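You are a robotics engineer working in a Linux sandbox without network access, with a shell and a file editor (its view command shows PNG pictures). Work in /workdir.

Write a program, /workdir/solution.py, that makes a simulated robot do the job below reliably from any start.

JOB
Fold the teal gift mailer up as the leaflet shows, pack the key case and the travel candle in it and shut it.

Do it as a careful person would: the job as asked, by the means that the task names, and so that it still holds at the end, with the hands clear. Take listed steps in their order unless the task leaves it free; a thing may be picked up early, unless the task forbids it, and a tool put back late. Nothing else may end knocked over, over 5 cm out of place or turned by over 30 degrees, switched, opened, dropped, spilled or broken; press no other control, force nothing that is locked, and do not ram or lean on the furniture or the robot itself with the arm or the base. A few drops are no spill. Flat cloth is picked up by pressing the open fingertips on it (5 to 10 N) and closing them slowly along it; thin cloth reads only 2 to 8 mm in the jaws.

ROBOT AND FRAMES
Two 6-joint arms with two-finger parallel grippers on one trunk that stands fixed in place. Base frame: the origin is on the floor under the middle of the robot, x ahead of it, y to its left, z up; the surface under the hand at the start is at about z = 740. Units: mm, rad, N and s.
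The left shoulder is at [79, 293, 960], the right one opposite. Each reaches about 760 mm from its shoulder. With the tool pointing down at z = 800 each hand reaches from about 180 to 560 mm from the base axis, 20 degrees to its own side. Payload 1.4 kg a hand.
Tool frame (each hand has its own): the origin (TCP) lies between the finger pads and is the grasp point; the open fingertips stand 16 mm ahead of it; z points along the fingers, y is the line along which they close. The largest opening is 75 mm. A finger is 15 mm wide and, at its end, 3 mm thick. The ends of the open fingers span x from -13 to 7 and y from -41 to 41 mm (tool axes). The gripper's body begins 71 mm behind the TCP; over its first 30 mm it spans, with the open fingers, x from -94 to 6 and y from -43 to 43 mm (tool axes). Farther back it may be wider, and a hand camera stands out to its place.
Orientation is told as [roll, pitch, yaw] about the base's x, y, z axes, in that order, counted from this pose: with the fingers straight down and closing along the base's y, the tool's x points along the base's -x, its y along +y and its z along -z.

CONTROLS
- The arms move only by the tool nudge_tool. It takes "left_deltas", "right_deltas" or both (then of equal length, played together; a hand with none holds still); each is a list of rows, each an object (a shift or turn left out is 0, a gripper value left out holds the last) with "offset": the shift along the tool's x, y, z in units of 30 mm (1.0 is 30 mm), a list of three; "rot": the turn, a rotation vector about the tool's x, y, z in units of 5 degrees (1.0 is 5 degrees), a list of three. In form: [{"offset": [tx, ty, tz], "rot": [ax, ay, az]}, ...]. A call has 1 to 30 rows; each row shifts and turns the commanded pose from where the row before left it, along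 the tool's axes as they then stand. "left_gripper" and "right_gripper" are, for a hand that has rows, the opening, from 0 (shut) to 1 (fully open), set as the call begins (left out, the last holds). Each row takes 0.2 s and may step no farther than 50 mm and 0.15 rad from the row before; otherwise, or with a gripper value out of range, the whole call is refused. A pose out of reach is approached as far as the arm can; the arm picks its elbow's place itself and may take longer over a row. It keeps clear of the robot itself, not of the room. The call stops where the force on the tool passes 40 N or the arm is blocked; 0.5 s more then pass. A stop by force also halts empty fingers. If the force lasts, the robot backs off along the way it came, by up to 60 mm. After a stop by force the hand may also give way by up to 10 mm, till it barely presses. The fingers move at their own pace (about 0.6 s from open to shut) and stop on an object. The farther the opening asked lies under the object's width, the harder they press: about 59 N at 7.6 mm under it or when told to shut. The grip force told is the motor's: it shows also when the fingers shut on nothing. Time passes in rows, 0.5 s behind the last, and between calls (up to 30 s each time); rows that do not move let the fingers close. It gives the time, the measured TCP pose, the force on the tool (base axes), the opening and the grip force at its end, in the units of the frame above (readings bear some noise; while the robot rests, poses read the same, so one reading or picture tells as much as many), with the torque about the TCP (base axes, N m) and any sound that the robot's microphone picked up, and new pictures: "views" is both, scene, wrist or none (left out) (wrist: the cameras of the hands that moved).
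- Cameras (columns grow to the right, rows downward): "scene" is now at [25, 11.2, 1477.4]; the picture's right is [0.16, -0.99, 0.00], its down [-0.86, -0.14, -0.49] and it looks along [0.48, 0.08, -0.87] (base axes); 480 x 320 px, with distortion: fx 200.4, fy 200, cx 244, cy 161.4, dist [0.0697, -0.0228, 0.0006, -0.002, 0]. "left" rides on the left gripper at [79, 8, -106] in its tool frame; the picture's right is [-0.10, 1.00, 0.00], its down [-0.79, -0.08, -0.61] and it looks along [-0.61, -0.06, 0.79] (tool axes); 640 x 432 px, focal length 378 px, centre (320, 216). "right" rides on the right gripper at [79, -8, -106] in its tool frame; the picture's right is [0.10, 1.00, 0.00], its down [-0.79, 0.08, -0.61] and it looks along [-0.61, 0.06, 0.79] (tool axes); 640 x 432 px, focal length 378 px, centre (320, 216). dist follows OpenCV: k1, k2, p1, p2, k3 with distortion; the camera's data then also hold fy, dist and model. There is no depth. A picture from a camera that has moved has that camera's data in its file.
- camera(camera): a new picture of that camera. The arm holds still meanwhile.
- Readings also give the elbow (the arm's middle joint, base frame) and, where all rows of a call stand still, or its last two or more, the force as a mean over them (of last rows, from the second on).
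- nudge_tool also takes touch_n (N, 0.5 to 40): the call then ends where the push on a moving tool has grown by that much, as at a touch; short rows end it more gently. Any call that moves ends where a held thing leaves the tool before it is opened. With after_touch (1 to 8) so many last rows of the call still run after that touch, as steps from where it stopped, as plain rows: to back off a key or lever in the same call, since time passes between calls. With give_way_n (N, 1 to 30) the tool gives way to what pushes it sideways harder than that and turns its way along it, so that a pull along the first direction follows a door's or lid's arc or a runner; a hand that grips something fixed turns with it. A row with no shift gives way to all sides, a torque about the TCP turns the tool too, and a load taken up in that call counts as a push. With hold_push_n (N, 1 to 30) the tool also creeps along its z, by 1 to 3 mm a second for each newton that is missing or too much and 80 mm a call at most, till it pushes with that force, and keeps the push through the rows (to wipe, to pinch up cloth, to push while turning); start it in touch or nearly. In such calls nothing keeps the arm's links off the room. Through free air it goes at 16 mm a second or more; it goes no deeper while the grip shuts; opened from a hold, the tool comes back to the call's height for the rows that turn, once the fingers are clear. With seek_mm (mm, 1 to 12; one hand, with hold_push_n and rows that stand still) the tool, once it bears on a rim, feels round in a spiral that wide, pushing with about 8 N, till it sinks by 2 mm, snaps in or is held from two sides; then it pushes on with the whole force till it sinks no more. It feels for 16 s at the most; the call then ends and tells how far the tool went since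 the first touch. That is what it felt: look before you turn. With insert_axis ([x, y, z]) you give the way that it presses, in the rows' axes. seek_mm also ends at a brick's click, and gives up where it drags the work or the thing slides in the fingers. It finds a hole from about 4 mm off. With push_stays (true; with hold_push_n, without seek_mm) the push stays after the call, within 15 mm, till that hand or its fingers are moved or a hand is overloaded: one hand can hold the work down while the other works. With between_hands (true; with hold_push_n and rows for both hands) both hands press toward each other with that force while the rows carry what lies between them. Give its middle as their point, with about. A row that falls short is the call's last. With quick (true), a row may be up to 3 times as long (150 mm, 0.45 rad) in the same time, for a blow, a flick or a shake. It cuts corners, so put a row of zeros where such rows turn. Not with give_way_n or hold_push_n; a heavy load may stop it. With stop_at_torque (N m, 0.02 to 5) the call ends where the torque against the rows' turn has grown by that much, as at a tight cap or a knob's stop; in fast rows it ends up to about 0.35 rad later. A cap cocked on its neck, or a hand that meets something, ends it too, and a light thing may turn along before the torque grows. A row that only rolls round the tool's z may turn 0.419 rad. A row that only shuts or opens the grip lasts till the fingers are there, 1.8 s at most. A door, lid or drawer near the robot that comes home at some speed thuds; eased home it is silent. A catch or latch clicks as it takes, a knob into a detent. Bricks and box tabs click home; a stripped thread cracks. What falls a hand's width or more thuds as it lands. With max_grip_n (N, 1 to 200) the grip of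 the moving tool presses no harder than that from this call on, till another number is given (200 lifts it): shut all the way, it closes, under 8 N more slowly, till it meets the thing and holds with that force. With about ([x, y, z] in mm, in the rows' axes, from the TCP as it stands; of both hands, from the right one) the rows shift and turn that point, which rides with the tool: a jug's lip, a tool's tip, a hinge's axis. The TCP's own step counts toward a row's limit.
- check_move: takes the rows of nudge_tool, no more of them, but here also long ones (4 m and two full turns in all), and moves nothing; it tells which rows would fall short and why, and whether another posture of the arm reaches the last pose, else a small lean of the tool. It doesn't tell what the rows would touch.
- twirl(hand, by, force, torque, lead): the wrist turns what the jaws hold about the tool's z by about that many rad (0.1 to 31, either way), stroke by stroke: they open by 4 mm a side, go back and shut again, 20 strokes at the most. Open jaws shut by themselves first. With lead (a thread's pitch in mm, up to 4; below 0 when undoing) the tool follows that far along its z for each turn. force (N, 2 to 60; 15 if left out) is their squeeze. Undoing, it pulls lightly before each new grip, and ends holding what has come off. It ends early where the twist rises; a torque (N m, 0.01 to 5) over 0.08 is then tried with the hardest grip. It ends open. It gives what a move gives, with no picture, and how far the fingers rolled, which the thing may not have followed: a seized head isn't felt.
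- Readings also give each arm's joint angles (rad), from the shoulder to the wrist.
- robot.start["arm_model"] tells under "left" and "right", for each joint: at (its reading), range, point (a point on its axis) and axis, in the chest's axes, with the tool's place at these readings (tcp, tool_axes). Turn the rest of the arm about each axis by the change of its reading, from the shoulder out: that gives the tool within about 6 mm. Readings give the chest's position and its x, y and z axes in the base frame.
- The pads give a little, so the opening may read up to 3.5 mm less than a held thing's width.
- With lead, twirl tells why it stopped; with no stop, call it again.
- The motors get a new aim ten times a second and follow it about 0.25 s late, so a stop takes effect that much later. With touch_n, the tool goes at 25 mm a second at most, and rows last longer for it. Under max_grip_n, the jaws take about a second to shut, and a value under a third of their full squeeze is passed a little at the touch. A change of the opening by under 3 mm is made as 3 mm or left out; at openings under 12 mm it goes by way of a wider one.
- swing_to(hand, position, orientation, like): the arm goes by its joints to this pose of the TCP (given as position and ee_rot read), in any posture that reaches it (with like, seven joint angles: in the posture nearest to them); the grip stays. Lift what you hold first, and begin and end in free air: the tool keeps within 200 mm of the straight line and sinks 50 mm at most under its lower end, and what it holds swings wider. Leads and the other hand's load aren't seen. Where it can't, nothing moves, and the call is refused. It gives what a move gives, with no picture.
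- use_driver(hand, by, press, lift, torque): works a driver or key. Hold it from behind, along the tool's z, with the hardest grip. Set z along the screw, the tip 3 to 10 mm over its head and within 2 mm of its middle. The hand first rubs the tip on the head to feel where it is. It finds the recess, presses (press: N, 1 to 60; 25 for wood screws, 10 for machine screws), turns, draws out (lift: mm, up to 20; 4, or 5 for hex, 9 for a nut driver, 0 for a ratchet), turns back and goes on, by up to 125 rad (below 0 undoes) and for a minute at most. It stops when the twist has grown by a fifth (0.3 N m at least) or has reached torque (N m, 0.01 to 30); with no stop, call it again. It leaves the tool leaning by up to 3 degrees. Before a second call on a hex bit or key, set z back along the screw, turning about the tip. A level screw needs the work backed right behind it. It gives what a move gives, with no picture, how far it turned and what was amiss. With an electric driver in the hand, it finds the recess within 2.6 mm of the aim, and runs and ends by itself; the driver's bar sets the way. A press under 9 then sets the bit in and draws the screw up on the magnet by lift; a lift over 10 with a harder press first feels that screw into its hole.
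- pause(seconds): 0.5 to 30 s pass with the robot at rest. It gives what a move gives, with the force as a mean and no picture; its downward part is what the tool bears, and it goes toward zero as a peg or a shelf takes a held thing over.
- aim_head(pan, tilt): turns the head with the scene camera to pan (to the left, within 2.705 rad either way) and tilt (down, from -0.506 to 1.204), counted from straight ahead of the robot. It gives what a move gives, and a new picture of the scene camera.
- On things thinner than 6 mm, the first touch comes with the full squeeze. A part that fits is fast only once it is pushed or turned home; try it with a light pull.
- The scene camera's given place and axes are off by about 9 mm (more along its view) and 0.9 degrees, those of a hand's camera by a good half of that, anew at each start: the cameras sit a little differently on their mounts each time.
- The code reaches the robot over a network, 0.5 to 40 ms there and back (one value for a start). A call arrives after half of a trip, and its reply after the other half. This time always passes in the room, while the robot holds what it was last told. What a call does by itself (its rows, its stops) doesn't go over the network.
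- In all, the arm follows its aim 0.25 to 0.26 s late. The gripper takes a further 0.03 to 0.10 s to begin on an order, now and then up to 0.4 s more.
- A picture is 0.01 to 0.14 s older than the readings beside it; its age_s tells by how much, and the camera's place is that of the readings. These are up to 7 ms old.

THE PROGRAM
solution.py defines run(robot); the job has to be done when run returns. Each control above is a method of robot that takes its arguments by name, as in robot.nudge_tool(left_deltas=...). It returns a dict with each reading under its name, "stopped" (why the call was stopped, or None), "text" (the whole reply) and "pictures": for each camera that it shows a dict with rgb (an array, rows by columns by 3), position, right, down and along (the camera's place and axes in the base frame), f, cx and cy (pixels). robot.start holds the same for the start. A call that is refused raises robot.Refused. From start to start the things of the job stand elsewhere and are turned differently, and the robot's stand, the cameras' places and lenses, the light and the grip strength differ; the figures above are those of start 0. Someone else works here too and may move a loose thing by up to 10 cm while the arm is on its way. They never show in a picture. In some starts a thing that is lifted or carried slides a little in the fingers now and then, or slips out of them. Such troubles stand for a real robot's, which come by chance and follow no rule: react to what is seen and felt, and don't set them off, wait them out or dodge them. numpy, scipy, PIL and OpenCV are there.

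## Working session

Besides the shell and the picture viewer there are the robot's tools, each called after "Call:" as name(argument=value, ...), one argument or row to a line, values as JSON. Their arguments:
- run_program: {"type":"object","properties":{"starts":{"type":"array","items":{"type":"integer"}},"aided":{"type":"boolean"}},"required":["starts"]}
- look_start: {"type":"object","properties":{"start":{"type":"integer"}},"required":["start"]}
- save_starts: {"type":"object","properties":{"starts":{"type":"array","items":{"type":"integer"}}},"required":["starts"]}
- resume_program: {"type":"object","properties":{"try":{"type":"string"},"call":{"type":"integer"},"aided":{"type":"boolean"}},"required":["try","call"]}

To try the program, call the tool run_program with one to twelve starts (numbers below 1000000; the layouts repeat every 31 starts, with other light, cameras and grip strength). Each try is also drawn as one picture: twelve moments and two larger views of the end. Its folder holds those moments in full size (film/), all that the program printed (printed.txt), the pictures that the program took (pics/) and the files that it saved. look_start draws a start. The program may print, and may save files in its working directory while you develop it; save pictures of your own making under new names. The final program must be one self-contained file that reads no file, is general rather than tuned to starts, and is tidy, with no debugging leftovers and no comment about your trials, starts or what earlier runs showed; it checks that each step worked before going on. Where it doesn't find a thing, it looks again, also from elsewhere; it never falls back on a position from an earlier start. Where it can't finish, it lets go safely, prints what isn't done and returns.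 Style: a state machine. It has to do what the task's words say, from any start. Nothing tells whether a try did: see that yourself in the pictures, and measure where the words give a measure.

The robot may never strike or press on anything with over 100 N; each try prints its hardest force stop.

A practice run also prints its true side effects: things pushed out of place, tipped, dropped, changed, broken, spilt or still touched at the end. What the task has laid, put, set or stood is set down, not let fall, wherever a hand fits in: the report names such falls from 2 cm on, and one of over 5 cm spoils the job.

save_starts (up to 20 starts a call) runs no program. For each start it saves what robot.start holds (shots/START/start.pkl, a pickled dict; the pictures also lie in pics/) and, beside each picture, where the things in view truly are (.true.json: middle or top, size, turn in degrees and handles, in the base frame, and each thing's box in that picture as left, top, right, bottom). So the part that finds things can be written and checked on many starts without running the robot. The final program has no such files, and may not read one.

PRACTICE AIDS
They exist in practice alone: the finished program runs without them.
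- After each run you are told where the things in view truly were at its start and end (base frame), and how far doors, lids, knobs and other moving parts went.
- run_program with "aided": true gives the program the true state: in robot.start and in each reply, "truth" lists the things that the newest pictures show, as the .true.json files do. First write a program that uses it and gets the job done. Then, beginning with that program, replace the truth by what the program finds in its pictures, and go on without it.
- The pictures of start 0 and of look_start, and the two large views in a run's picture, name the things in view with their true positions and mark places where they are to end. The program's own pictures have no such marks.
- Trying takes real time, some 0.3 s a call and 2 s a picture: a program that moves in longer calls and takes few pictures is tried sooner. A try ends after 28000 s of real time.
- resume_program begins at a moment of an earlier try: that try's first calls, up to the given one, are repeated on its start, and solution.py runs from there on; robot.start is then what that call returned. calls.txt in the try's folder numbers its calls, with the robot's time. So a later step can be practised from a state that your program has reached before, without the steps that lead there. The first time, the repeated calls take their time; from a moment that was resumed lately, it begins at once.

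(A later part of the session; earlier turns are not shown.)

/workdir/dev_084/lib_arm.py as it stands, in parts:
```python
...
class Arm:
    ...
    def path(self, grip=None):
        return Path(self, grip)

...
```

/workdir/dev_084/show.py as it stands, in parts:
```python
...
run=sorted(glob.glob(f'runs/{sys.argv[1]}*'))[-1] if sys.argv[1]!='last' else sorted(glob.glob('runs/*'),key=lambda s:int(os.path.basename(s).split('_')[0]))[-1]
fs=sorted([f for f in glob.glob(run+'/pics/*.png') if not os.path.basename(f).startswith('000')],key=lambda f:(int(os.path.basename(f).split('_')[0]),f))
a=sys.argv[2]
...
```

Call:
run_program(
  starts=[100,101,102,103,104,105,106,107,108,109,110,111],
  aided=false,
)

```text
start 100: the program ran to its end; ended at 699 s after 363 calls; force stops 0; side effects: none; picture: runs/084_start100/film.png
truly, at the start (base frame, mm): teal gift mailer middle [544.0, -1.0, 741.0], turned 107.0 degrees; key case middle [541.0, 363.0, 748.0], turned -64.0 degrees; teal gift mailer inside top [540.0, -2.0, 743.0], turned 107.0 degrees; travel candle middle [458.0, -224.0, 749.0], turned 131.0 degrees; teal gift mailer left lid wing middle [419.0, -142.0, 741.0], turned to 0.0 degrees (shut 90.0, open 0.0)
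truly, at the end (base frame, mm): teal gift mailer middle [407.0, -24.0, 741.0], turned -91.0 degrees; key case middle [400.0, 3.0, 751.0], turned -1.0 degrees; teal gift mailer right wall top middle [405.0, -109.0, 800.0], turned to 93.3 degrees (shut 90.0, open 0.0)
truly, parts that move: teal gift mailer left lid wing turns from 90 (shut) to 0 (open) degrees: 0 at the start, -0.8 to 170.5 on the way, 95.5 at the end; teal gift mailer right inner wall turns from 90 (shut) to 0 (open) degrees: -0 at the start, -0 to 108.4 on the way, 86 at the end; teal gift mailer right wall top turns from 90 (shut) to 0 (open) degrees: -0 at the start, -0 to 94.7 on the way, 93.3 at the end; teal gift mailer left back ear turns from 90 (shut) to 0 (open) degrees: 0 at the start, -1.2 to 142.8 on the way, 89.5 at the end; teal gift mailer right outer wall turns from 90 (shut) to 0 (open) degrees: -0 at the start, -0 to 90.5 on the way, 89.5 at the end; teal gift mailer right back ear turns from 90 (shut) to 0 (open) degrees: 0 at the start, -4.8 to 144.3 on the way, 89.4 at the end; teal gift mailer tuck flap turns from 90 (shut) to 0 (open) degrees: -0 at the start, -0 to 125.2 on the way, 88.2 at the end; teal gift mailer left inner wall turns from 90 (shut) to 0 (open) degrees: -0 at the start, -0 to 107.4 on the way, 86.8 at the end
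The mailer is folded, packed and shut.

start 101: the program ran to its end; ended at 333 s after 146 calls; force stops 0; side effects: none; picture: runs/084_start101/film.png
truly, at the start (base frame, mm): teal gift mailer middle [348.0, -123.0, 741.0], turned 126.0 degrees; key case middle [248.0, 161.0, 748.0], turned -124.0 degrees; teal gift mailer inside top [345.0, -126.0, 743.0], turned 126.0 degrees; travel candle middle [397.0, -487.0, 749.0], turned 107.0 degrees; teal gift mailer right wall top middle [260.0, -1.0, 741.0], turned to -0.0 degrees (shut 90.0, open 0.0); teal gift mailer right outer wall middle [279.0, -28.0, 741.0], turned to -0.0 degrees (shut 90.0, open 0.0); teal gift mailer right inner wall middle [241.0, 25.0, 741.0], turned to -0.0 degrees (shut 90.0, open 0.0); teal gift mailer right front ear middle [349.0, 10.0, 741.0], turned to -0.0 degrees (shut 90.0, open 0.0); teal gift mailer right back ear middle [221.0, -83.0, 741.0], turned to 0.0 degrees (shut 90.0, open 0.0); teal gift mailer front wall middle [413.0, -76.0, 741.0], turned to 0.0 degrees (shut 90.0, open 0.0); teal gift mailer back wall middle [282.0, -171.0, 741.0], turned to -0.0 degrees (shut 90.0, open 0.0); teal gift mailer right lid wing middle [160.0, -138.0, 741.0], turned to 0.0 degrees (shut 90.0, open 0.0); teal gift mailer lid middle [218.0, -217.0, 741.0], turned to -0.0 degrees (shut 90.0, open 0.0); teal gift mailer left front ear middle [475.0, -164.0, 741.0], turned to -0.0 degrees (shut 90.0, open 0.0); teal gift mailer left outer wall middle [417.0, -219.0, 741.0], turned to -0.0 degrees (shut 90.0, open 0.0); teal gift mailer left back ear middle [346.0, -257.0, 741.0], turned to 0.0 degrees (shut 90.0, open 0.0)
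truly, at the end (base frame, mm): teal gift mailer middle [461.0, -31.0, 742.0], turned -126.0 degrees; key case middle [406.0, 376.0, 748.0], turned 180.0 degrees; teal gift mailer inside top [464.0, -34.0, 743.0], turned -126.0 degrees; travel candle middle [397.0, -487.0, 749.0], turned 107.0 degrees; teal gift mailer right inner wall middle [352.0, -178.0, 742.0], turned to 0.5 degrees (shut 90.0, open 0.0); teal gift mailer right lid wing middle [466.0, -157.0, 847.0], turned to 0.3 degrees (shut 90.0, open 0.0); teal gift mailer right wall top middle [371.0, -153.0, 742.0], turned to -0.1 degrees (shut 90.0, open 0.0); teal gift mailer right back ear middle [445.0, -153.0, 769.0], turned to -1.2 degrees (shut 90.0, open 0.0)
truly, parts that move: teal gift mailer right wall top turns from 90 (shut) to 0 (open) degrees: -0 at the start, -0.3 to 0.3 on the way, -0.1 at the end; teal gift mailer right outer wall turns from 90 (shut) to 0 (open) degrees: -0 at the start, -0.1 to 0.6 on the way, 0.2 at the end; teal gift mailer right inner wall turns from 90 (shut) to 0 (open) degrees: -0 at the start, -0 to 0.6 on the way, 0.5 at the end; teal gift mailer right front ear turns from 90 (shut) to 0 (open) degrees: -0 at the start, -7.6 to -0 on the way, -0.9 at the end; teal gift mailer right back ear turns from 90 (shut) to 0 (open) degrees: 0 at the start, -4.1 to 0.1 on the way, -1.2 at the end; teal gift mailer front wall turns from 90 (shut) to 0 (open) degrees: 0 at the start, 0 to 138.5 on the way, 82.3 at the end; teal gift mailer back wall turns from 90 (shut) to 0 (open) degrees: -0 at the start, -0 to 137.5 on the way, 75.5 at the end; teal gift mailer right lid wing turns from 90 (shut) to 0 (open) degrees: 0 at the start, 0 to 0.3 on the way, 0.3 at the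 end
folding in the left ears: an ear is not folded in
folding in the left ears: the left hand does not reach [510.   7. 768.]
folding in the left ears: the left hand does not reach [510.   7. 768.]
Not done: folding in the left ears; folding in the right ears; rolling in the right wall; rolling in the left wall; packing the candle and the key case; folding the lid's left wing; folding the lid's right wing; folding the tuck flap; shutting the lid

start 102: the program ran to its end; ended at 802 s after 425 calls; force stops 0; side effects: none; picture: runs/084_start102/film.png
truly, at the start (base frame, mm): teal gift mailer middle [386.0, -30.0, 741.0], turned 12.0 degrees; key case middle [453.0, 357.0, 748.0], turned -55.0 degrees; teal gift mailer inside top [385.0, -26.0, 743.0], turned 12.0 degrees; travel candle middle [487.0, -233.0, 749.0], turned -130.0 degrees; teal gift mailer left lid wing middle [257.0, 107.0, 741.0], turned to 0.0 degrees (shut 90.0, open 0.0); teal gift mailer lid middle [354.0, 127.0, 741.0], turned to -0.0 degrees (shut 90.0, open 0.0); teal gift mailer tuck flap middle [338.0, 201.0, 741.0], turned to -0.0 degrees (shut 90.0, open 0.0); teal gift mailer back wall middle [370.0, 50.0, 741.0], turned to -0.0 degrees (shut 90.0, open 0.0); teal gift mailer left back ear middle [265.0, 26.0, 741.0], turned to 0.0 degrees (shut 90.0, open 0.0); teal gift mailer right lid wing middle [450.0, 147.0, 741.0], turned to 0.0 degrees (shut 90.0, open 0.0); teal gift mailer right back ear middle [475.0, 70.0, 741.0], turned to 0.0 degrees (shut 90.0, open 0.0); teal gift mailer left outer wall middle [271.0, -54.0, 741.0], turned to -0.0 degrees (shut 90.0, open 0.0); teal gift mailer left wall top middle [238.0, -61.0, 741.0], turned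 to -0.0 degrees (shut 90.0, open 0.0); teal gift mailer left inner wall middle [207.0, -67.0, 741.0], turned to -0.0 degrees (shut 90.0, open 0.0); teal gift mailer right outer wall middle [502.0, -6.0, 741.0], turned to -0.0 degrees (shut 90.0, open 0.0); teal gift mailer left front ear middle [297.0, -130.0, 741.0], turned to -0.0 degrees (shut 90.0, open 0.0)
truly, at the end (base frame, mm): key case middle [396.0, 9.0, 751.0], turned 1.0 degrees
truly, parts that move: teal gift mailer left lid wing turns from 90 (shut) to 0 (open) degrees: 0 at the start, -0.6 to 166.2 on the way, 92.7 at the end; teal gift mailer lid turns from 90 (shut) to 0 (open) degrees: -0 at the start, -6.3 to 91.4 on the way, 91.4 at the end; teal gift mailer tuck flap turns from 90 (shut) to 0 (open) degrees: -0 at the start, -0 to 126.8 on the way, 88.2 at the end; teal gift mailer back wall turns from 90 (shut) to 0 (open) degrees: -0 at the start, -0 to 137.3 on the way, 91.2 at the end; teal gift mailer left back ear turns from 90 (shut) to 0 (open) degrees: 0 at the start, -1.2 to 143.2 on the way, 89.5 at the end; teal gift mailer right lid wing turns from 90 (shut) to 0 (open) degrees: 0 at the start, -0.6 to 169.4 on the way, 94.7 at the end; teal gift mailer right back ear turns from 90 (shut) to 0 (open) degrees: 0 at the start, -3.8 to 144.3 on the way, 89.4 at the end; teal gift mailer left outer wall turns from 90 (shut) to 0 (open) degrees: -0 at the start, -0 to 90.4 on the way, 89.5 at the end
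rolling in the left wall: the side wall's tab is not in its slot
packing the candle and the key case: the key case is no longer there
The mailer is folded, packed and shut.

start 103: the program ran to its end; ended at 798 s after 415 calls; force stops 0; side effects: none; picture: runs/084_start103/film.png
truly, at the start (base frame, mm): teal gift mailer middle [403.0, -59.0, 741.0], turned 1.0 degrees; key case middle [526.0, 300.0, 748.0], turned 78.0 degrees; teal gift mailer inside top [403.0, -55.0, 743.0], turned 1.0 degrees; travel candle middle [443.0, -235.0, 749.0], turned 97.0 degrees; teal gift mailer left lid wing middle [301.0, 100.0, 741.0], turned to 0.0 degrees (shut 90.0, open 0.0); teal gift mailer lid middle [400.0, 102.0, 741.0], turned to -0.0 degrees (shut 90.0, open 0.0); teal gift mailer tuck flap middle [398.0, 177.0, 741.0], turned to -0.0 degrees (shut 90.0, open 0.0); teal gift mailer left back ear middle [294.0, 19.0, 741.0], turned to 0.0 degrees (shut 90.0, open 0.0); teal gift mailer back wall middle [401.0, 22.0, 741.0], turned to -0.0 degrees (shut 90.0, open 0.0); teal gift mailer right lid wing middle [498.0, 104.0, 741.0], turned to 0.0 degrees (shut 90.0, open 0.0); teal gift mailer left outer wall middle [285.0, -61.0, 741.0], turned to -0.0 degrees (shut 90.0, open 0.0); teal gift mailer left wall top middle [252.0, -62.0, 741.0], turned to -0.0 degrees (shut 90.0, open 0.0); teal gift mailer left inner wall middle [220.0, -62.0, 741.0], turned to -0.0 degrees (shut 90.0, open 0.0); teal gift mailer right back ear middle [509.0, 23.0, 741.0], turned to 0.0 degrees (shut 90.0, open 0.0); teal gift mailer left front ear middle [297.0, -140.0, 741.0], turned to -0.0 degrees (shut 90.0, open 0.0); teal gift mailer right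 outer wall middle [521.0, -57.0, 741.0], turned to -0.0 degrees (shut 90.0, open 0.0)
truly, at the end (base frame, mm): key case middle [399.0, 6.0, 751.0], turned -2.0 degrees; teal gift mailer right wall top middle [406.0, -112.0, 800.0], turned to 91.7 degrees (shut 90.0, open 0.0)
truly, parts that move: teal gift mailer left lid wing turns from 90 (shut) to 0 (open) degrees: 0 at the start, -0.4 to 165 on the way, 92 at the end; teal gift mailer lid turns from 90 (shut) to 0 (open) degrees: -0 at the start, -5.5 to 91.4 on the way, 91.4 at the end; teal gift mailer tuck flap turns from 90 (shut) to 0 (open) degrees: -0 at the start, -0 to 116.7 on the way, 88.1 at the end; teal gift mailer left back ear turns from 90 (shut) to 0 (open) degrees: 0 at the start, -1.1 to 144.6 on the way, 89.4 at the end; teal gift mailer back wall turns from 90 (shut) to 0 (open) degrees: -0 at the start, -0 to 138 on the way, 91.2 at the end; teal gift mailer right lid wing turns from 90 (shut) to 0 (open) degrees: 0 at the start, -1 to 169 on the way, 94.5 at the end; teal gift mailer left outer wall turns from 90 (shut) to 0 (open) degrees: -0 at the start, -0 to 90.5 on the way, 89.5 at the end; teal gift mailer left wall top turns from 90 (shut) to 0 (open) degrees: -0 at the start, -0 to 99.2 on the way, 90.6 at the end
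rolling in the left wall: the side wall's tab is not in its slot
The mailer is folded, packed and shut.

start 104: the program ran to its end; ended at 734 s after 382 calls; force stops 0; side effects: none; picture: runs/084_start104/film.png
truly, at the start (base frame, mm): teal gift mailer middle [430.0, -62.0, 741.0], turned -91.0 degrees; key case middle [496.0, 262.0, 748.0], turned -178.0 degrees; teal gift mailer inside top [434.0, -62.0, 743.0], turned -91.0 degrees; travel candle middle [567.0, -264.0, 749.0], turned -3.0 degrees; teal gift mailer left front ear middle [353.0, 48.0, 741.0], turned to -0.0 degrees (shut 90.0, open 0.0); teal gift mailer front wall middle [349.0, -60.0, 741.0], turned to 0.0 degrees (shut 90.0, open 0.0); teal gift mailer left outer wall middle [433.0, 56.0, 741.0], turned to -0.0 degrees (shut 90.0, open 0.0); teal gift mailer left wall top middle [433.0, 89.0, 741.0], turned to -0.0 degrees (shut 90.0, open 0.0); teal gift mailer left inner wall middle [434.0, 121.0, 741.0], turned to -0.0 degrees (shut 90.0, open 0.0); teal gift mailer left back ear middle [512.0, 44.0, 741.0], turned to 0.0 degrees (shut 90.0, open 0.0); teal gift mailer right front ear middle [348.0, -167.0, 741.0], turned to -0.0 degrees (shut 90.0, open 0.0); teal gift mailer back wall middle [511.0, -64.0, 741.0], turned to -0.0 degrees (shut 90.0, open 0.0); teal gift mailer right outer wall middle [427.0, -180.0, 741.0], turned to -0.0 degrees (shut 90.0, open 0.0); teal gift mailer left lid wing middle [593.0, 33.0, 741.0], turned to 0.0 degrees (shut 90.0, open 0.0); teal gift mailer right wall top middle [426.0, -213.0, 741.0], turned to -0.0 degrees (shut 90.0, open 0.0); teal gift mailer right inner wall middle [425.0, -245.0, 741.0], turned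 to -0.0 degrees (shut 90.0, open 0.0)
truly, at the end (base frame, mm): key case middle [398.0, 1.0, 751.0], turned 179.0 degrees; teal gift mailer right wall top middle [395.0, -114.0, 800.0], turned to 91.9 degrees (shut 90.0, open 0.0)
truly, parts that move: teal gift mailer left front ear turns from 90 (shut) to 0 (open) degrees: -0 at the start, -9.5 to 153.4 on the way, 89.4 at the end; teal gift mailer front wall turns from 90 (shut) to 0 (open) degrees: 0 at the start, 0 to 139.4 on the way, 89.2 at the end; teal gift mailer left outer wall turns from 90 (shut) to 0 (open) degrees: -0 at the start, -0 to 90.4 on the way, 89.5 at the end; teal gift mailer left wall top turns from 90 (shut) to 0 (open) degrees: -0 at the start, -0 to 99.3 on the way, 93.7 at the end; teal gift mailer left inner wall turns from 90 (shut) to 0 (open) degrees: -0 at the start, -0 to 109 on the way, 85.6 at the end; teal gift mailer left back ear turns from 90 (shut) to 0 (open) degrees: 0 at the start, -1.1 to 141.7 on the way, 89.5 at the end; teal gift mailer right front ear turns from 90 (shut) to 0 (open) degrees: -0 at the start, -9.5 to 148.9 on the way, 89.4 at the end; teal gift mailer back wall turns from 90 (shut) to 0 (open) degrees: -0 at the start, -0 to 138 on the way, 91.3 at the end
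The mailer is folded, packed and shut.

start 105: the program ran to its end; ended at 711 s after 378 calls; force stops 0; side effects: none; picture: runs/084_start105/film.png
truly, at the start (base frame, mm): teal gift mailer middle [438.0, -76.0, 741.0], turned 140.0 degrees; key case middle [527.0, 141.0, 748.0], turned -52.0 degrees; teal gift mailer inside top [435.0, -79.0, 743.0], turned 140.0 degrees; travel candle middle [552.0, -301.0, 749.0], turned 105.0 degrees; teal gift mailer tuck flap middle [285.0, -256.0, 741.0], turned to -0.0 degrees (shut 90.0, open 0.0); teal gift mailer left lid wing middle [409.0, -262.0, 741.0], turned to 0.0 degrees (shut 90.0, open 0.0); teal gift mailer lid middle [334.0, -198.0, 741.0], turned to -0.0 degrees (shut 90.0, open 0.0); teal gift mailer right lid wing middle [259.0, -135.0, 741.0], turned to 0.0 degrees (shut 90.0, open 0.0); teal gift mailer left back ear middle [468.0, -206.0, 741.0], turned to 0.0 degrees (shut 90.0, open 0.0); teal gift mailer right inner wall middle [298.0, 42.0, 741.0], turned to -0.0 degrees (shut 90.0, open 0.0); teal gift mailer right front ear middle [407.0, 54.0, 741.0], turned to -0.0 degrees (shut 90.0, open 0.0)
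truly, at the end (base frame, mm): key case middle [411.0, 5.0, 751.0], turned 0.0 degrees; teal gift mailer right wall top middle [409.0, -108.0, 800.0], turned to 93.5 degrees (shut 90.0, open 0.0)
truly, parts that move: teal gift mailer tuck flap turns from 90 (shut) to 0 (open) degrees: -0 at the start, -0 to 124.4 on the way, 88.2 at the end; teal gift mailer left lid wing turns from 90 (shut) to 0 (open) degrees: 0 at the start, -0.5 to 169.1 on the way, 94.6 at the end; teal gift mailer lid turns from 90 (shut) to 0 (open) degrees: -0 at the start, -7.8 to 91.4 on the way, 91.4 at the end; teal gift mailer right lid wing turns from 90 (shut) to 0 (open) degrees: 0 at the start, -0.8 to 169.2 on the way, 94.2 at the end; teal gift mailer left back ear turns from 90 (shut) to 0 (open) degrees: 0 at the start, -1.2 to 140.5 on the way, 89.5 at the end; teal gift mailer right inner wall turns from 90 (shut) to 0 (open) degrees: -0 at the start, -0 to 109.5 on the way, 85.8 at the end; teal gift mailer right front ear turns from 90 (shut) to 0 (open) degrees: -0 at the start, -6.3 to 149.3 on the way, 89.4 at the end; teal gift mailer back wall turns from 90 (shut) to 0 (open) degrees: -0 at the start, -0 to 137.8 on the way, 91.3 at the end
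The mailer is folded, packed and shut.

start 106: the program ran to its end; ended at 693 s after 360 calls; force stops 0; side effects: none; picture: runs/084_start106/film.png
truly, at the start (base frame, mm): teal gift mailer middle [466.0, -43.0, 741.0], turned -128.0 degrees; key case middle [292.0, 281.0, 748.0], turned 63.0 degrees; teal gift mailer inside top [469.0, -46.0, 743.0], turned -128.0 degrees; travel candle middle [449.0, -296.0, 749.0], turned -145.0 degrees; teal gift mailer right front ear middle [337.0, -80.0, 741.0], turned to -0.0 degrees (shut 90.0, open 0.0); teal gift mailer right wall top middle [374.0, -163.0, 741.0], turned to -0.0 degrees (shut 90.0, open 0.0); teal gift mailer right inner wall middle [354.0, -188.0, 741.0], turned to -0.0 degrees (shut 90.0, open 0.0); teal gift mailer right outer wall middle [394.0, -137.0, 741.0], turned to -0.0 degrees (shut 90.0, open 0.0); teal gift mailer right back ear middle [463.0, -177.0, 741.0], turned to 0.0 degrees (shut 90.0, open 0.0); teal gift mailer front wall middle [402.0, 6.0, 741.0], turned to 0.0 degrees (shut 90.0, open 0.0); teal gift mailer back wall middle [530.0, -93.0, 741.0], turned to -0.0 degrees (shut 90.0, open 0.0); teal gift mailer right lid wing middle [533.0, -219.0, 741.0], turned to 0.0 degrees (shut 90.0, open 0.0); teal gift mailer left front ear middle [468.0, 91.0, 741.0], turned to -0.0 degrees (shut 90.0, open 0.0); teal gift mailer lid middle [593.0, -141.0, 741.0], turned to -0.0 degrees (shut 90.0, open 0.0); teal gift mailer left outer wall middle [538.0, 50.0, 741.0], turned to -0.0 degrees (shut 90.0, open 0.0); teal gift mailer left back ear middle [594.0, -6.0, 741.0], turned to 0.0 degrees (shut 90.0, open 0.0)
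truly, at the end (base frame, mm): key case middle [399.0, 4.0, 751.0], turned 1.0 degrees; teal gift mailer right wall top middle [403.0, -108.0, 801.0], turned to 85.3 degrees (shut 90.0, open 0.0)
truly, parts that move: teal gift mailer right front ear turns from 90 (shut) to 0 (open) degrees: -0 at the start, -6.8 to 147 on the way, 89.4 at the end; teal gift mailer right wall top turns from 90 (shut) to 0 (open) degrees: -0 at the start, -0 to 92.5 on the way, 85.3 at the end; teal gift mailer right inner wall turns from 90 (shut) to 0 (open) degrees: -0 at the start, -0 to 107.3 on the way, 93.9 at the end; teal gift mailer right outer wall turns from 90 (shut) to 0 (open) degrees: -0 at the start, -0.1 to 90.5 on the way, 89.5 at the end; teal gift mailer right back ear turns from 90 (shut) to 0 (open) degrees: 0 at the start, -5.1 to 144.9 on the way, 89.4 at the end; teal gift mailer front wall turns from 90 (shut) to 0 (open) degrees: 0 at the start, 0 to 138.1 on the way, 89.2 at the end; teal gift mailer back wall turns from 90 (shut) to 0 (open) degrees: -0 at the start, -0 to 138.1 on the way, 91.3 at the end; teal gift mailer right lid wing turns from 90 (shut) to 0 (open) degrees: 0 at the start, -1.3 to 172 on the way, 96.6 at the end
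The mailer is folded, packed and shut.

start 107: the program ran to its end; ended at 693 s after 359 calls; force stops 0; side effects: none; picture: runs/084_start107/film.png
truly, at the start (base frame, mm): teal gift mailer middle [461.0, 108.0, 741.0], turned -147.0 degrees; key case middle [483.0, 328.0, 748.0], turned 23.0 degrees; teal gift mailer inside top [463.0, 105.0, 743.0], turned -147.0 degrees; travel candle middle [394.0, -219.0, 749.0], turned -4.0 degrees; teal gift mailer right inner wall middle [308.0, 7.0, 741.0], turned to -0.0 degrees (shut 90.0, open 0.0); teal gift mailer right wall top middle [335.0, 25.0, 741.0], turned to -0.0 degrees (shut 90.0, open 0.0); teal gift mailer right back ear middle [415.0, -18.0, 741.0], turned to 0.0 degrees (shut 90.0, open 0.0); teal gift mailer right outer wall middle [362.0, 43.0, 741.0], turned to -0.0 degrees (shut 90.0, open 0.0); teal gift mailer right lid wing middle [467.0, -80.0, 741.0], turned to 0.0 degrees (shut 90.0, open 0.0); teal gift mailer right front ear middle [328.0, 115.0, 741.0], turned to -0.0 degrees (shut 90.0, open 0.0); teal gift mailer back wall middle [506.0, 40.0, 741.0], turned to -0.0 degrees (shut 90.0, open 0.0); teal gift mailer lid middle [549.0, -26.0, 741.0], turned to -0.0 degrees (shut 90.0, open 0.0); teal gift mailer front wall middle [417.0, 175.0, 741.0], turned to 0.0 degrees (shut 90.0, open 0.0); teal gift mailer tuck flap middle [591.0, -89.0, 741.0], turned to -0.0 degrees (shut 90.0, open 0.0); teal gift mailer left back ear middle [595.0, 101.0, 741.0], turned to 0.0 degrees (shut 90.0, open 0.0); teal gift mailer left lid wing middle [632.0, 28.0, 741.0], turned to 0.0 degrees (shut 90.0, open 0.0)
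truly, at the end (base frame, mm): key case middle [402.0, 5.0, 751.0], turned 0.0 degrees; teal gift mailer right wall top middle [398.0, -110.0, 800.0], turned to 92.7 degrees (shut 90.0, open 0.0)
truly, parts that move: teal gift mailer right inner wall turns from 90 (shut) to 0 (open) degrees: -0 at the start, -0 to 107.6 on the way, 86.6 at the end; teal gift mailer right wall top turns from 90 (shut) to 0 (open) degrees: -0 at the start, -0 to 93.3 on the way, 92.7 at the end; teal gift mailer right back ear turns from 90 (shut) to 0 (open) degrees: 0 at the start, -4.8 to 148.3 on the way, 89.4 at the end; teal gift mailer right outer wall turns from 90 (shut) to 0 (open) degrees: -0 at the start, -0.1 to 90.4 on the way, 89.5 at the end; teal gift mailer right lid wing turns from 90 (shut) to 0 (open) degrees: 0 at the start, -0.9 to 172 on the way, 96.4 at the end; teal gift mailer right front ear turns from 90 (shut) to 0 (open) degrees: -0 at the start, -6.6 to 153.9 on the way, 89.4 at the end; teal gift mailer back wall turns from 90 (shut) to 0 (open) degrees: -0 at the start, -0 to 137.9 on the way, 91.3 at the end; teal gift mailer lid turns from 90 (shut) to 0 (open) degrees: -0 at the start, -7.7 to 91.4 on the way, 91.4 at the end
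The mailer is folded, packed and shut.

start 108: the program ran to its end; ended at 737 s after 387 calls; force stops 0; side effects: none; picture: runs/084_start108/film.png
truly, at the start (base frame, mm): teal gift mailer middle [504.0, 80.0, 741.0], turned 3.0 degrees; key case middle [366.0, 387.0, 748.0], turned -6.0 degrees; teal gift mailer inside top [504.0, 84.0, 743.0], turned 3.0 degrees; travel candle middle [408.0, -229.0, 749.0], turned -23.0 degrees; teal gift mailer tuck flap middle [494.0, 316.0, 741.0], turned to -0.0 degrees (shut 90.0, open 0.0); teal gift mailer left lid wing middle [399.0, 236.0, 741.0], turned to 0.0 degrees (shut 90.0, open 0.0)
truly, at the end (base frame, mm): key case middle [405.0, 6.0, 751.0], turned 0.0 degrees
truly, parts that move: teal gift mailer tuck flap turns from 90 (shut) to 0 (open) degrees: -0 at the start, -0 to 129.1 on the way, 88.2 at the end; teal gift mailer left lid wing turns from 90 (shut) to 0 (open) degrees: 0 at the start, -0.4 to 172 on the way, 96.5 at the end; teal gift mailer lid turns from 90 (shut) to 0 (open) degrees: -0 at the start, -7.5 to 91.4 on the way, 91.4 at the end; teal gift mailer left back ear turns from 90 (shut) to 0 (open) degrees: 0 at the start, -1.2 to 142.9 on the way, 89.5 at the end; teal gift mailer back wall turns from 90 (shut) to 0 (open) degrees: -0 at the start, -0 to 137 on the way, 91.3 at the end; teal gift mailer right lid wing turns from 90 (shut) to 0 (open) degrees: 0 at the start, -0.1 to 167.9 on the way, 93.8 at the end; teal gift mailer left outer wall turns from 90 (shut) to 0 (open) degrees: -0 at the start, -0 to 90.4 on the way, 89.6 at the end; teal gift mailer left wall top turns from 90 (shut) to 0 (open) degrees: -0 at the start, -0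 to 99.3 on the way, 94.3 at the end
packing the candle and the key case: the key case is no longer there
The mailer is folded, packed and shut.

start 109: the program ran to its end; ended at 930 s after 456 calls; force stops 1, the hardest at 40 N; side effects: none; picture: runs/084_start109/film.png
truly, at the start (base frame, mm): teal gift mailer middle [434.0, 64.0, 741.0], turned -118.0 degrees; key case middle [450.0, 391.0, 748.0], turned 145.0 degrees; teal gift mailer inside top [438.0, 62.0, 743.0], turned -118.0 degrees; travel candle middle [426.0, -241.0, 749.0], turned -18.0 degrees; teal gift mailer right inner wall middle [349.0, -98.0, 741.0], turned to -0.0 degrees (shut 90.0, open 0.0); teal gift mailer right wall top middle [364.0, -70.0, 741.0], turned to -0.0 degrees (shut 90.0, open 0.0); teal gift mailer right outer wall middle [379.0, -41.0, 741.0], turned to -0.0 degrees (shut 90.0, open 0.0); teal gift mailer left front ear middle [414.0, 196.0, 741.0], turned to -0.0 degrees (shut 90.0, open 0.0); teal gift mailer front wall middle [363.0, 101.0, 741.0], turned to 0.0 degrees (shut 90.0, open 0.0); teal gift mailer right front ear middle [314.0, 6.0, 741.0], turned to -0.0 degrees (shut 90.0, open 0.0); teal gift mailer right back ear middle [455.0, -68.0, 741.0], turned to 0.0 degrees (shut 90.0, open 0.0); teal gift mailer left outer wall middle [489.0, 168.0, 741.0], turned to -0.0 degrees (shut 90.0, open 0.0); teal gift mailer left wall top middle [505.0, 197.0, 741.0], turned to -0.0 degrees (shut 90.0, open 0.0); teal gift mailer left inner wall middle [520.0, 226.0, 741.0], turned to -0.0 degrees (shut 90.0, open 0.0); teal gift mailer right lid wing middle [531.0, -98.0, 741.0], turned to 0.0 degrees (shut 90.0, open 0.0);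 teal gift mailer back wall middle [506.0, 26.0, 741.0], turned to -0.0 degrees (shut 90.0, open 0.0)
truly, at the end (base frame, mm): teal gift mailer middle [402.0, -21.0, 741.0], turned -90.0 degrees; key case middle [403.0, 7.0, 751.0], turned -179.0 degrees; teal gift mailer right wall top middle [403.0, -106.0, 800.0], turned to 93.2 degrees (shut 90.0, open 0.0)
truly, parts that move: teal gift mailer right inner wall turns from 90 (shut) to 0 (open) degrees: -0 at the start, -0 to 108.1 on the way, 86.1 at the end; teal gift mailer right wall top turns from 90 (shut) to 0 (open) degrees: -0 at the start, -0.3 to 97.1 on the way, 93.2 at the end; teal gift mailer right outer wall turns from 90 (shut) to 0 (open) degrees: -0 at the start, -0 to 90.4 on the way, 89.5 at the end; teal gift mailer left front ear turns from 90 (shut) to 0 (open) degrees: -0 at the start, -13.8 to 154.4 on the way, 89.4 at the end; teal gift mailer front wall turns from 90 (shut) to 0 (open) degrees: 0 at the start, 0 to 141.5 on the way, 89.2 at the end; teal gift mailer right front ear turns from 90 (shut) to 0 (open) degrees: -0 at the start, -13.8 to 157.7 on the way, 89.4 at the end; teal gift mailer right back ear turns from 90 (shut) to 0 (open) degrees: 0 at the start, -5.2 to 145.8 on the way, 89.4 at the end; teal gift mailer left outer wall turns from 90 (shut) to 0 (open) degrees: -0 at the start, -0 to 90.4 on the way, 89.5 at the end
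laying the blank straight: stopped in row 19 (left hand): the force on the tool passed its limit at 40 N (the readings are from after the stop); the commanded pose is now the measured one
raising the front wall: the front wall does not stand
raising the front wall: the front wall does not stand
raising the front wall: the front wall does not stand
packing the candle and the key case: the travel candle is no longer there
The mailer is folded, packed and shut.

start 110: the program ran to its end; ended at 805 s after 412 calls; force stops 0; side effects: none; picture: runs/084_start110/film.png
truly, at the start (base frame, mm): teal gift mailer middle [502.0, 33.0, 741.0], turned 62.0 degrees; key case middle [428.0, 391.0, 748.0], turned -85.0 degrees; teal gift mailer inside top [498.0, 35.0, 743.0], turned 62.0 degrees; travel candle middle [310.0, -185.0, 749.0], turned 157.0 degrees; teal gift mailer right lid wing middle [407.0, 196.0, 741.0], turned to 0.0 degrees (shut 90.0, open 0.0); teal gift mailer tuck flap middle [294.0, 145.0, 741.0], turned to -0.0 degrees (shut 90.0, open 0.0); teal gift mailer left back ear middle [381.0, -24.0, 741.0], turned to 0.0 degrees (shut 90.0, open 0.0); teal gift mailer left inner wall middle [415.0, -128.0, 741.0], turned to -0.0 degrees (shut 90.0, open 0.0); teal gift mailer lid middle [361.0, 109.0, 741.0], turned to -0.0 degrees (shut 90.0, open 0.0); teal gift mailer left wall top middle [430.0, -100.0, 741.0], turned to -0.0 degrees (shut 90.0, open 0.0); teal gift mailer left lid wing middle [314.0, 23.0, 741.0], turned to 0.0 degrees (shut 90.0, open 0.0); teal gift mailer left outer wall middle [446.0, -71.0, 741.0], turned to -0.0 degrees (shut 90.0, open 0.0); teal gift mailer right back ear middle [483.0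, 165.0, 741.0], turned to 0.0 degrees (shut 90.0, open 0.0); teal gift mailer back wall middle [430.0, 71.0, 741.0], turned to -0.0 degrees (shut 90.0, open 0.0); teal gift mailer left front ear middle [521.0, -100.0, 741.0], turned to -0.0 degrees (shut 90.0, open 0.0); teal gift mailer right outer wall middle [558.0, 137.0, 741.0], turned to -0.0 degrees (shut 90.0, open 0.0)
truly, at the end (base frame, mm): key case middle [403.0, 9.0, 751.0], turned -179.0 degrees
truly, parts that move: teal gift mailer right lid wing turns from 90 (shut) to 0 (open) degrees: 0 at the start, -0.1 to 161.2 on the way, 90.2 at the end; teal gift mailer tuck flap turns from 90 (shut) to 0 (open) degrees: -0 at the start, -0 to 127.2 on the way, 88.2 at the end; teal gift mailer left back ear turns from 90 (shut) to 0 (open) degrees: 0 at the start, -1.2 to 138.3 on the way, 89.5 at the end; teal gift mailer left inner wall turns from 90 (shut) to 0 (open) degrees: -0 at the start, -0 to 107.2 on the way, 86 at the end; teal gift mailer lid turns from 90 (shut) to 0 (open) degrees: -0 at the start, -6.2 to 91.4 on the way, 91.4 at the end; teal gift mailer left wall top turns from 90 (shut) to 0 (open) degrees: -0 at the start, -0 to 99.1 on the way, 93.3 at the end; teal gift mailer left lid wing turns from 90 (shut) to 0 (open) degrees: 0 at the start, -0.9 to 164.9 on the way, 92 at the end; teal gift mailer left outer wall turns from 90 (shut) to 0 (open) degrees: -0 at the start, -0 to 90.4 on the way, 89.5 at the end
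rolling in the right wall: the side wall's tab is not in its slot
The mailer is folded, packed and shut.

start 111: the program ran to its end; ended at 703 s after 357 calls; force stops 0; side effects: none; picture: runs/084_start111/film.png
truly, at the start (base frame, mm): teal gift mailer middle [317.0, 106.0, 741.0], turned -118.0 degrees; key case middle [341.0, 361.0, 748.0], turned -126.0 degrees; teal gift mailer inside top [320.0, 105.0, 743.0], turned -118.0 degrees; travel candle middle [477.0, -266.0, 749.0], turned 118.0 degrees; teal gift mailer left wall top middle [387.0, 240.0, 741.0], turned to -0.0 degrees (shut 90.0, open 0.0); teal gift mailer left outer wall middle [372.0, 211.0, 741.0], turned to -0.0 degrees (shut 90.0, open 0.0); teal gift mailer left inner wall middle [402.0, 268.0, 741.0], turned to -0.0 degrees (shut 90.0, open 0.0); teal gift mailer left front ear middle [296.0, 239.0, 741.0], turned to -0.0 degrees (shut 90.0, open 0.0); teal gift mailer left back ear middle [437.0, 165.0, 741.0], turned to 0.0 degrees (shut 90.0, open 0.0); teal gift mailer front wall middle [245.0, 144.0, 741.0], turned to 0.0 degrees (shut 90.0, open 0.0); teal gift mailer back wall middle [389.0, 69.0, 741.0], turned to -0.0 degrees (shut 90.0, open 0.0); teal gift mailer left lid wing middle [505.0, 119.0, 741.0], turned to 0.0 degrees (shut 90.0, open 0.0); teal gift mailer lid middle [459.0, 32.0, 741.0], turned to -0.0 degrees (shut 90.0, open 0.0); teal gift mailer right outer wall middle [262.0, 2.0, 741.0], turned to -0.0 degrees (shut 90.0, open 0.0); teal gift mailer right front ear middle [196.0, 48.0, 741.0], turned to -0.0 degrees (shut 90.0, open 0.0); teal gift mailer right back ear middle [337.0, -26.0, 741.0], turned to 0.0 degrees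 (shut 90.0, open 0.0)
truly, at the end (base frame, mm): key case middle [409.0, 8.0, 751.0], turned -179.0 degrees; teal gift mailer right wall top middle [408.0, -105.0, 800.0], turned to 93.4 degrees (shut 90.0, open 0.0)
truly, parts that move: teal gift mailer left wall top turns from 90 (shut) to 0 (open) degrees: -0 at the start, -0.1 to 99.2 on the way, 93.9 at the end; teal gift mailer left outer wall turns from 90 (shut) to 0 (open) degrees: -0 at the start, -0 to 90.5 on the way, 89.5 at the end; teal gift mailer left inner wall turns from 90 (shut) to 0 (open) degrees: -0 at the start, -0 to 109.5 on the way, 85.4 at the end; teal gift mailer left front ear turns from 90 (shut) to 0 (open) degrees: -0 at the start, -6.3 to 153.9 on the way, 89.4 at the end; teal gift mailer left back ear turns from 90 (shut) to 0 (open) degrees: 0 at the start, -1.2 to 145.1 on the way, 89.5 at the end; teal gift mailer front wall turns from 90 (shut) to 0 (open) degrees: 0 at the start, 0 to 137.8 on the way, 89.2 at the end; teal gift mailer back wall turns from 90 (shut) to 0 (open) degrees: -0 at the start, -0 to 137.4 on the way, 91.2 at the end; teal gift mailer left lid wing turns from 90 (shut) to 0 (open) degrees: 0 at the start, -1 to 171.6 on the way, 96.1 at the end
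The mailer is folded, packed and shut.
```

```bash
cd /workdir
ls runs/084_start100 runs/084_start100/film; ls runs/084_start100/pics | tail -5; cat > dev/ends.py <<'EOF'
# python3 dev/ends.py RUN : for each start the box just after packing and at the end (scene camera), and the last side view
import sys,glob,cv2,numpy as np,os
tiles=[]
for d in sorted(glob.glob(f'/workdir/runs/{sys.argv[1]}_start*'),key=lambda d:int(d.split('start')[1])):
    fs=sorted(glob.glob(d+'/pics/*.png'),key=lambda f:int(os.path.basename(f).split('_')[0]))
    sc=[f for f in fs if 'scene' in f];hand=[f for f in fs if 'right' in os.path.basename(f)]
    before=[f for f in sc if fs.index(f)<fs.index(hand[-2])][-1]
    row=[cv2.resize(cv2.imread(f)[120:240,185:305],(190,190),interpolation=cv2.INTER_CUBIC) for f in (before,sc[-1])]
    row.append(cv2.resize(cv2.imread(hand[-1])[30:330,170:470],(190,190),interpolation=cv2.INTER_AREA))
    t=np.hstack(row);t=(255*(t/255.)**0.65).astype('u1');cv2.putText(t,d.split('start')[1],(3,14),0,0.5,(0,0,255),1);tiles.append(t)
while len(tiles)%3:tiles.append(0*tiles[0])
cv2.imwrite('/workdir/v/ends.png',np.vstack([np.hstack(tiles[i:i+3]) for i in range(0,len(tiles),3)]))
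EOF
python3 dev/ends.py 084
```

```text
runs/084_start100:
calls.txt
film
film.png
pics
printed.txt
solution.py

runs/084_start100/film:
00_0s.png
01_46s.png
02_87s.png
03_222s.png
04_322s.png
05_406s.png
06_470s.png
07_488s.png
08_548s.png
09_615s.png
10_647s.png
11_699s.png
370_right.png
390_scene.json
390_scene.png
392_right.json
392_right.png
```

View /workdir/v/ends.png

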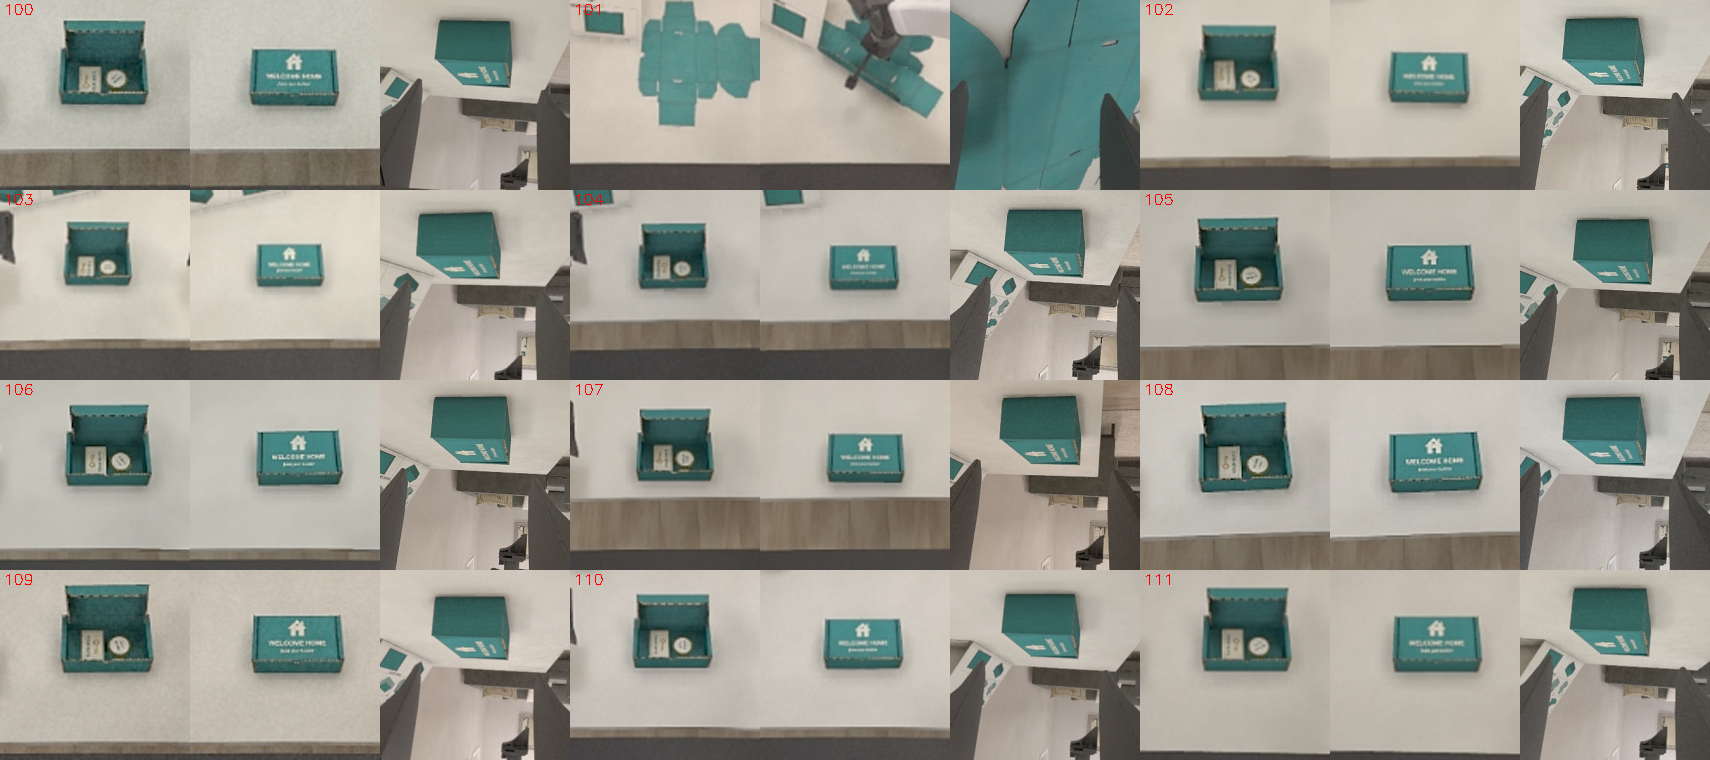

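View /workdir/runs/084_start101/film.png

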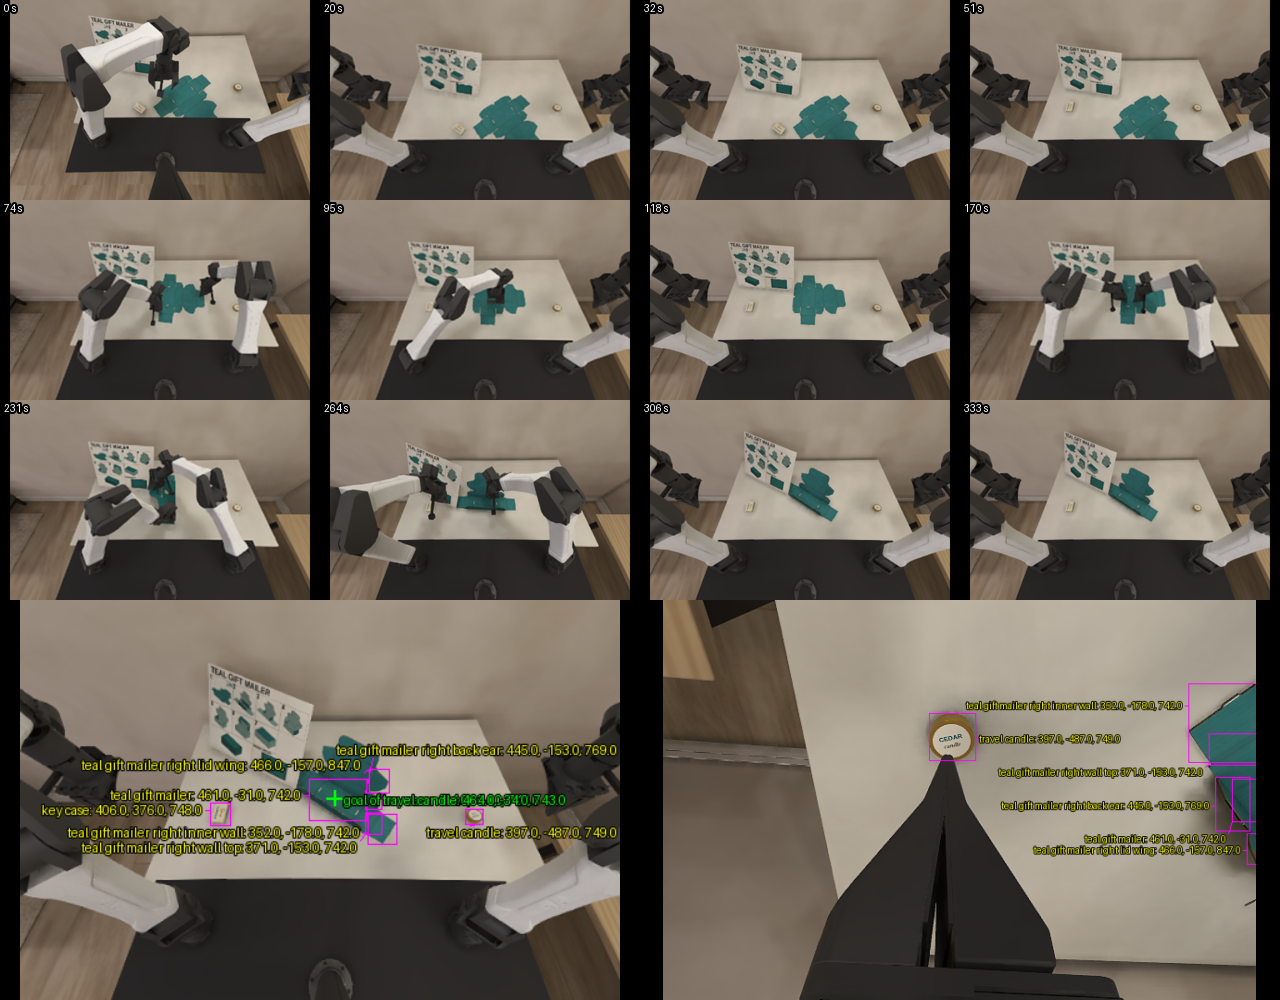

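```bash
cd /workdir; ls runs/084_start101/pics | grep png | tr '\n' ' '; python3 - <<'EOF'
import cv2,glob,numpy as np,os
fs=sorted(glob.glob('/workdir/runs/084_start101/pics/*scene.png'))[-11:-3]
ims=[]
for f in fs:
    im=cv2.resize(cv2.imread(f)[30:230,110:350],None,fx=1.75,fy=1.75,interpolation=cv2.INTER_CUBIC);cv2.putText(im,os.path.basename(f),(3,14),0,0.5,(0,0,255),1);ims.append(im)
cv2.imwrite('/workdir/v/a.png',np.vstack([np.hstack(ims[:4]),np.hstack(ims[4:])]))
EOF
python3 -c "
import json;d=json.load(open('/workdir/shots/8/pics/000_scene.true.json'));print([t['name'] for t in (d if isinstance(d,list) else d.get('things',d))])" | cut -c1-600
```

```text
000_left.png 000_right.png 000_scene.png 002_scene.png 004_left.png 005_right.png 007_scene.png 009_left.png 012_left.png 014_left.png 018_right.png 020_right.png 023_right.png 025_scene.png 026_scene.png 027_scene.png 031_left.png 034_left.png 045_scene.png 046_scene.png 047_scene.png 052_scene.png 057_scene.png 062_scene.png 064_left.png 066_left.png 069_left.png 071_left.png 073_left.png 077_right.png 079_right.png 082_right.png 084_right.png 086_right.png 089_scene.png 107_scene.png 125_scene.png 133_scene.png 135_scene.png 146_scene.png 153_scene.png 155_scene.png 161_scene.png 163_scene.png ['teal gift mailer', 'key case', 'teal gift mailer inside', 'travel candle', 'teal gift mailer right wall top', 'teal gift mailer right inner wall', 'teal gift mailer right outer wall', 'teal gift mailer right front ear', 'teal gift mailer right back ear', 'teal gift mailer left lid wing', 'teal gift mailer front wall', 'teal gift mailer left back ear', 'teal gift mailer back wall', 'teal gift mailer right lid wing', 'teal gift mailer left inner wall', 'teal gift mailer left wall top']
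```

View /workdir/v/a.png

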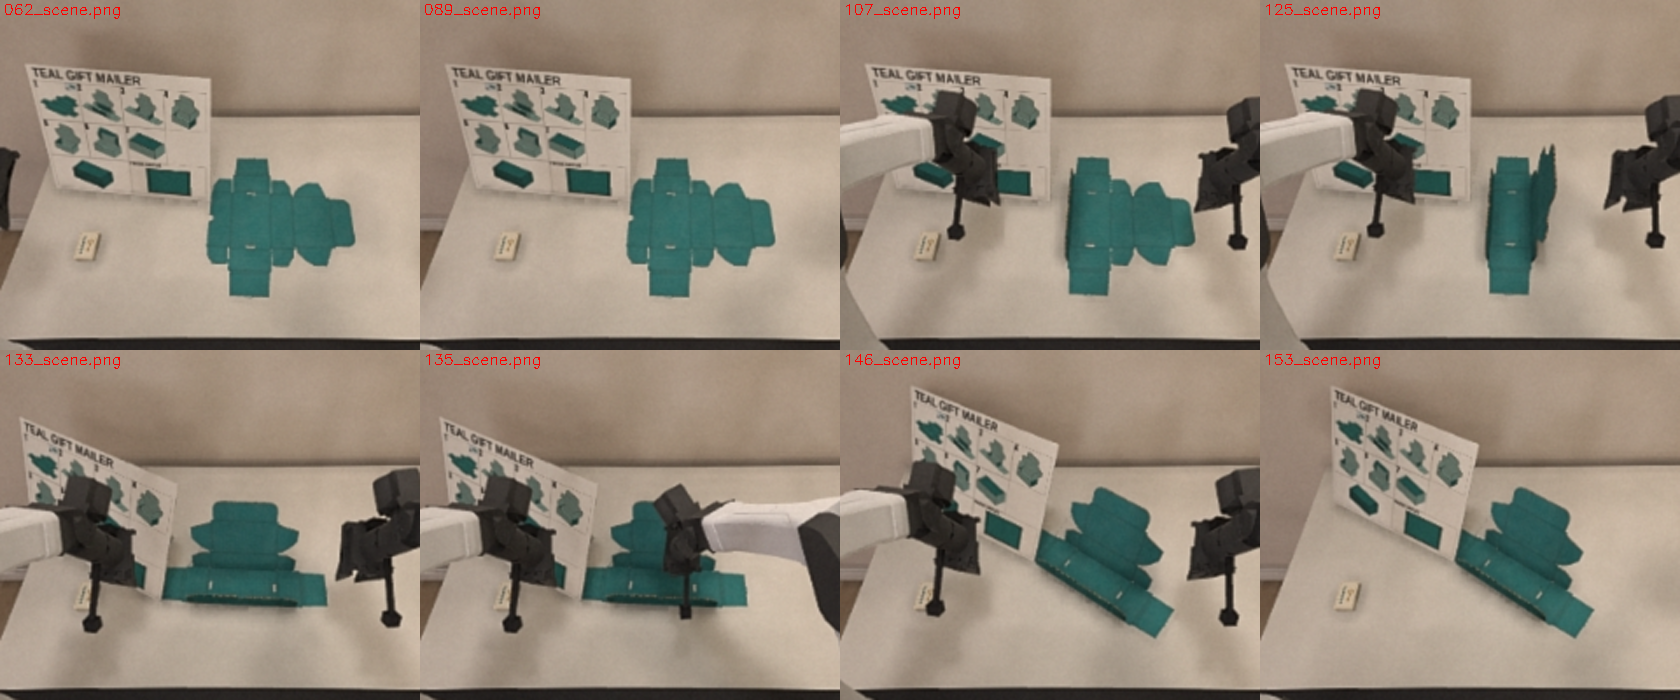

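```bash
cd /workdir && cat > dev/leaf.py <<'EOF'
# python3 dev/leaf.py RUN.. : first (red) and last (cyan) scene picture of each start laid over each other
import sys,glob,cv2,numpy as np,os,json
tiles={}
for R in sys.argv[1:]:
  for d in glob.glob(f'/workdir/runs/{R}_start*'):
    sc=sorted(glob.glob(d+'/pics/*scene.png'),key=lambda f:int(os.path.basename(f).split('_')[0]))
    a,b=[cv2.imread(f)[...,1].astype('f4') for f in (sc[2],sc[-1])];a*=190/np.percentile(a,90);b*=190/np.percentile(b,90)
    t=np.clip(np.dstack([b,b,a]),0,255).astype('u1')[15:215,60:420];t=cv2.resize(t,None,fx=0.75,fy=0.75,interpolation=cv2.INTER_AREA)
    s=int(d.split('start')[1]);cv2.putText(t,f'L{s%31} {R}/{s}',(3,145),0,0.45,(0,255,255),1);tiles[s%31,R,s]=t
T=[tiles[k] for k in sorted(tiles)]
while len(T)%6:T.append(0*T[0])
cv2.imwrite('/workdir/v/a.png',np.vstack([np.hstack(T[i:i+6]) for i in range(0,len(T),6)]))
EOF
python3 dev/leaf.py 076 078 083 084
```

```text
(no output)
```

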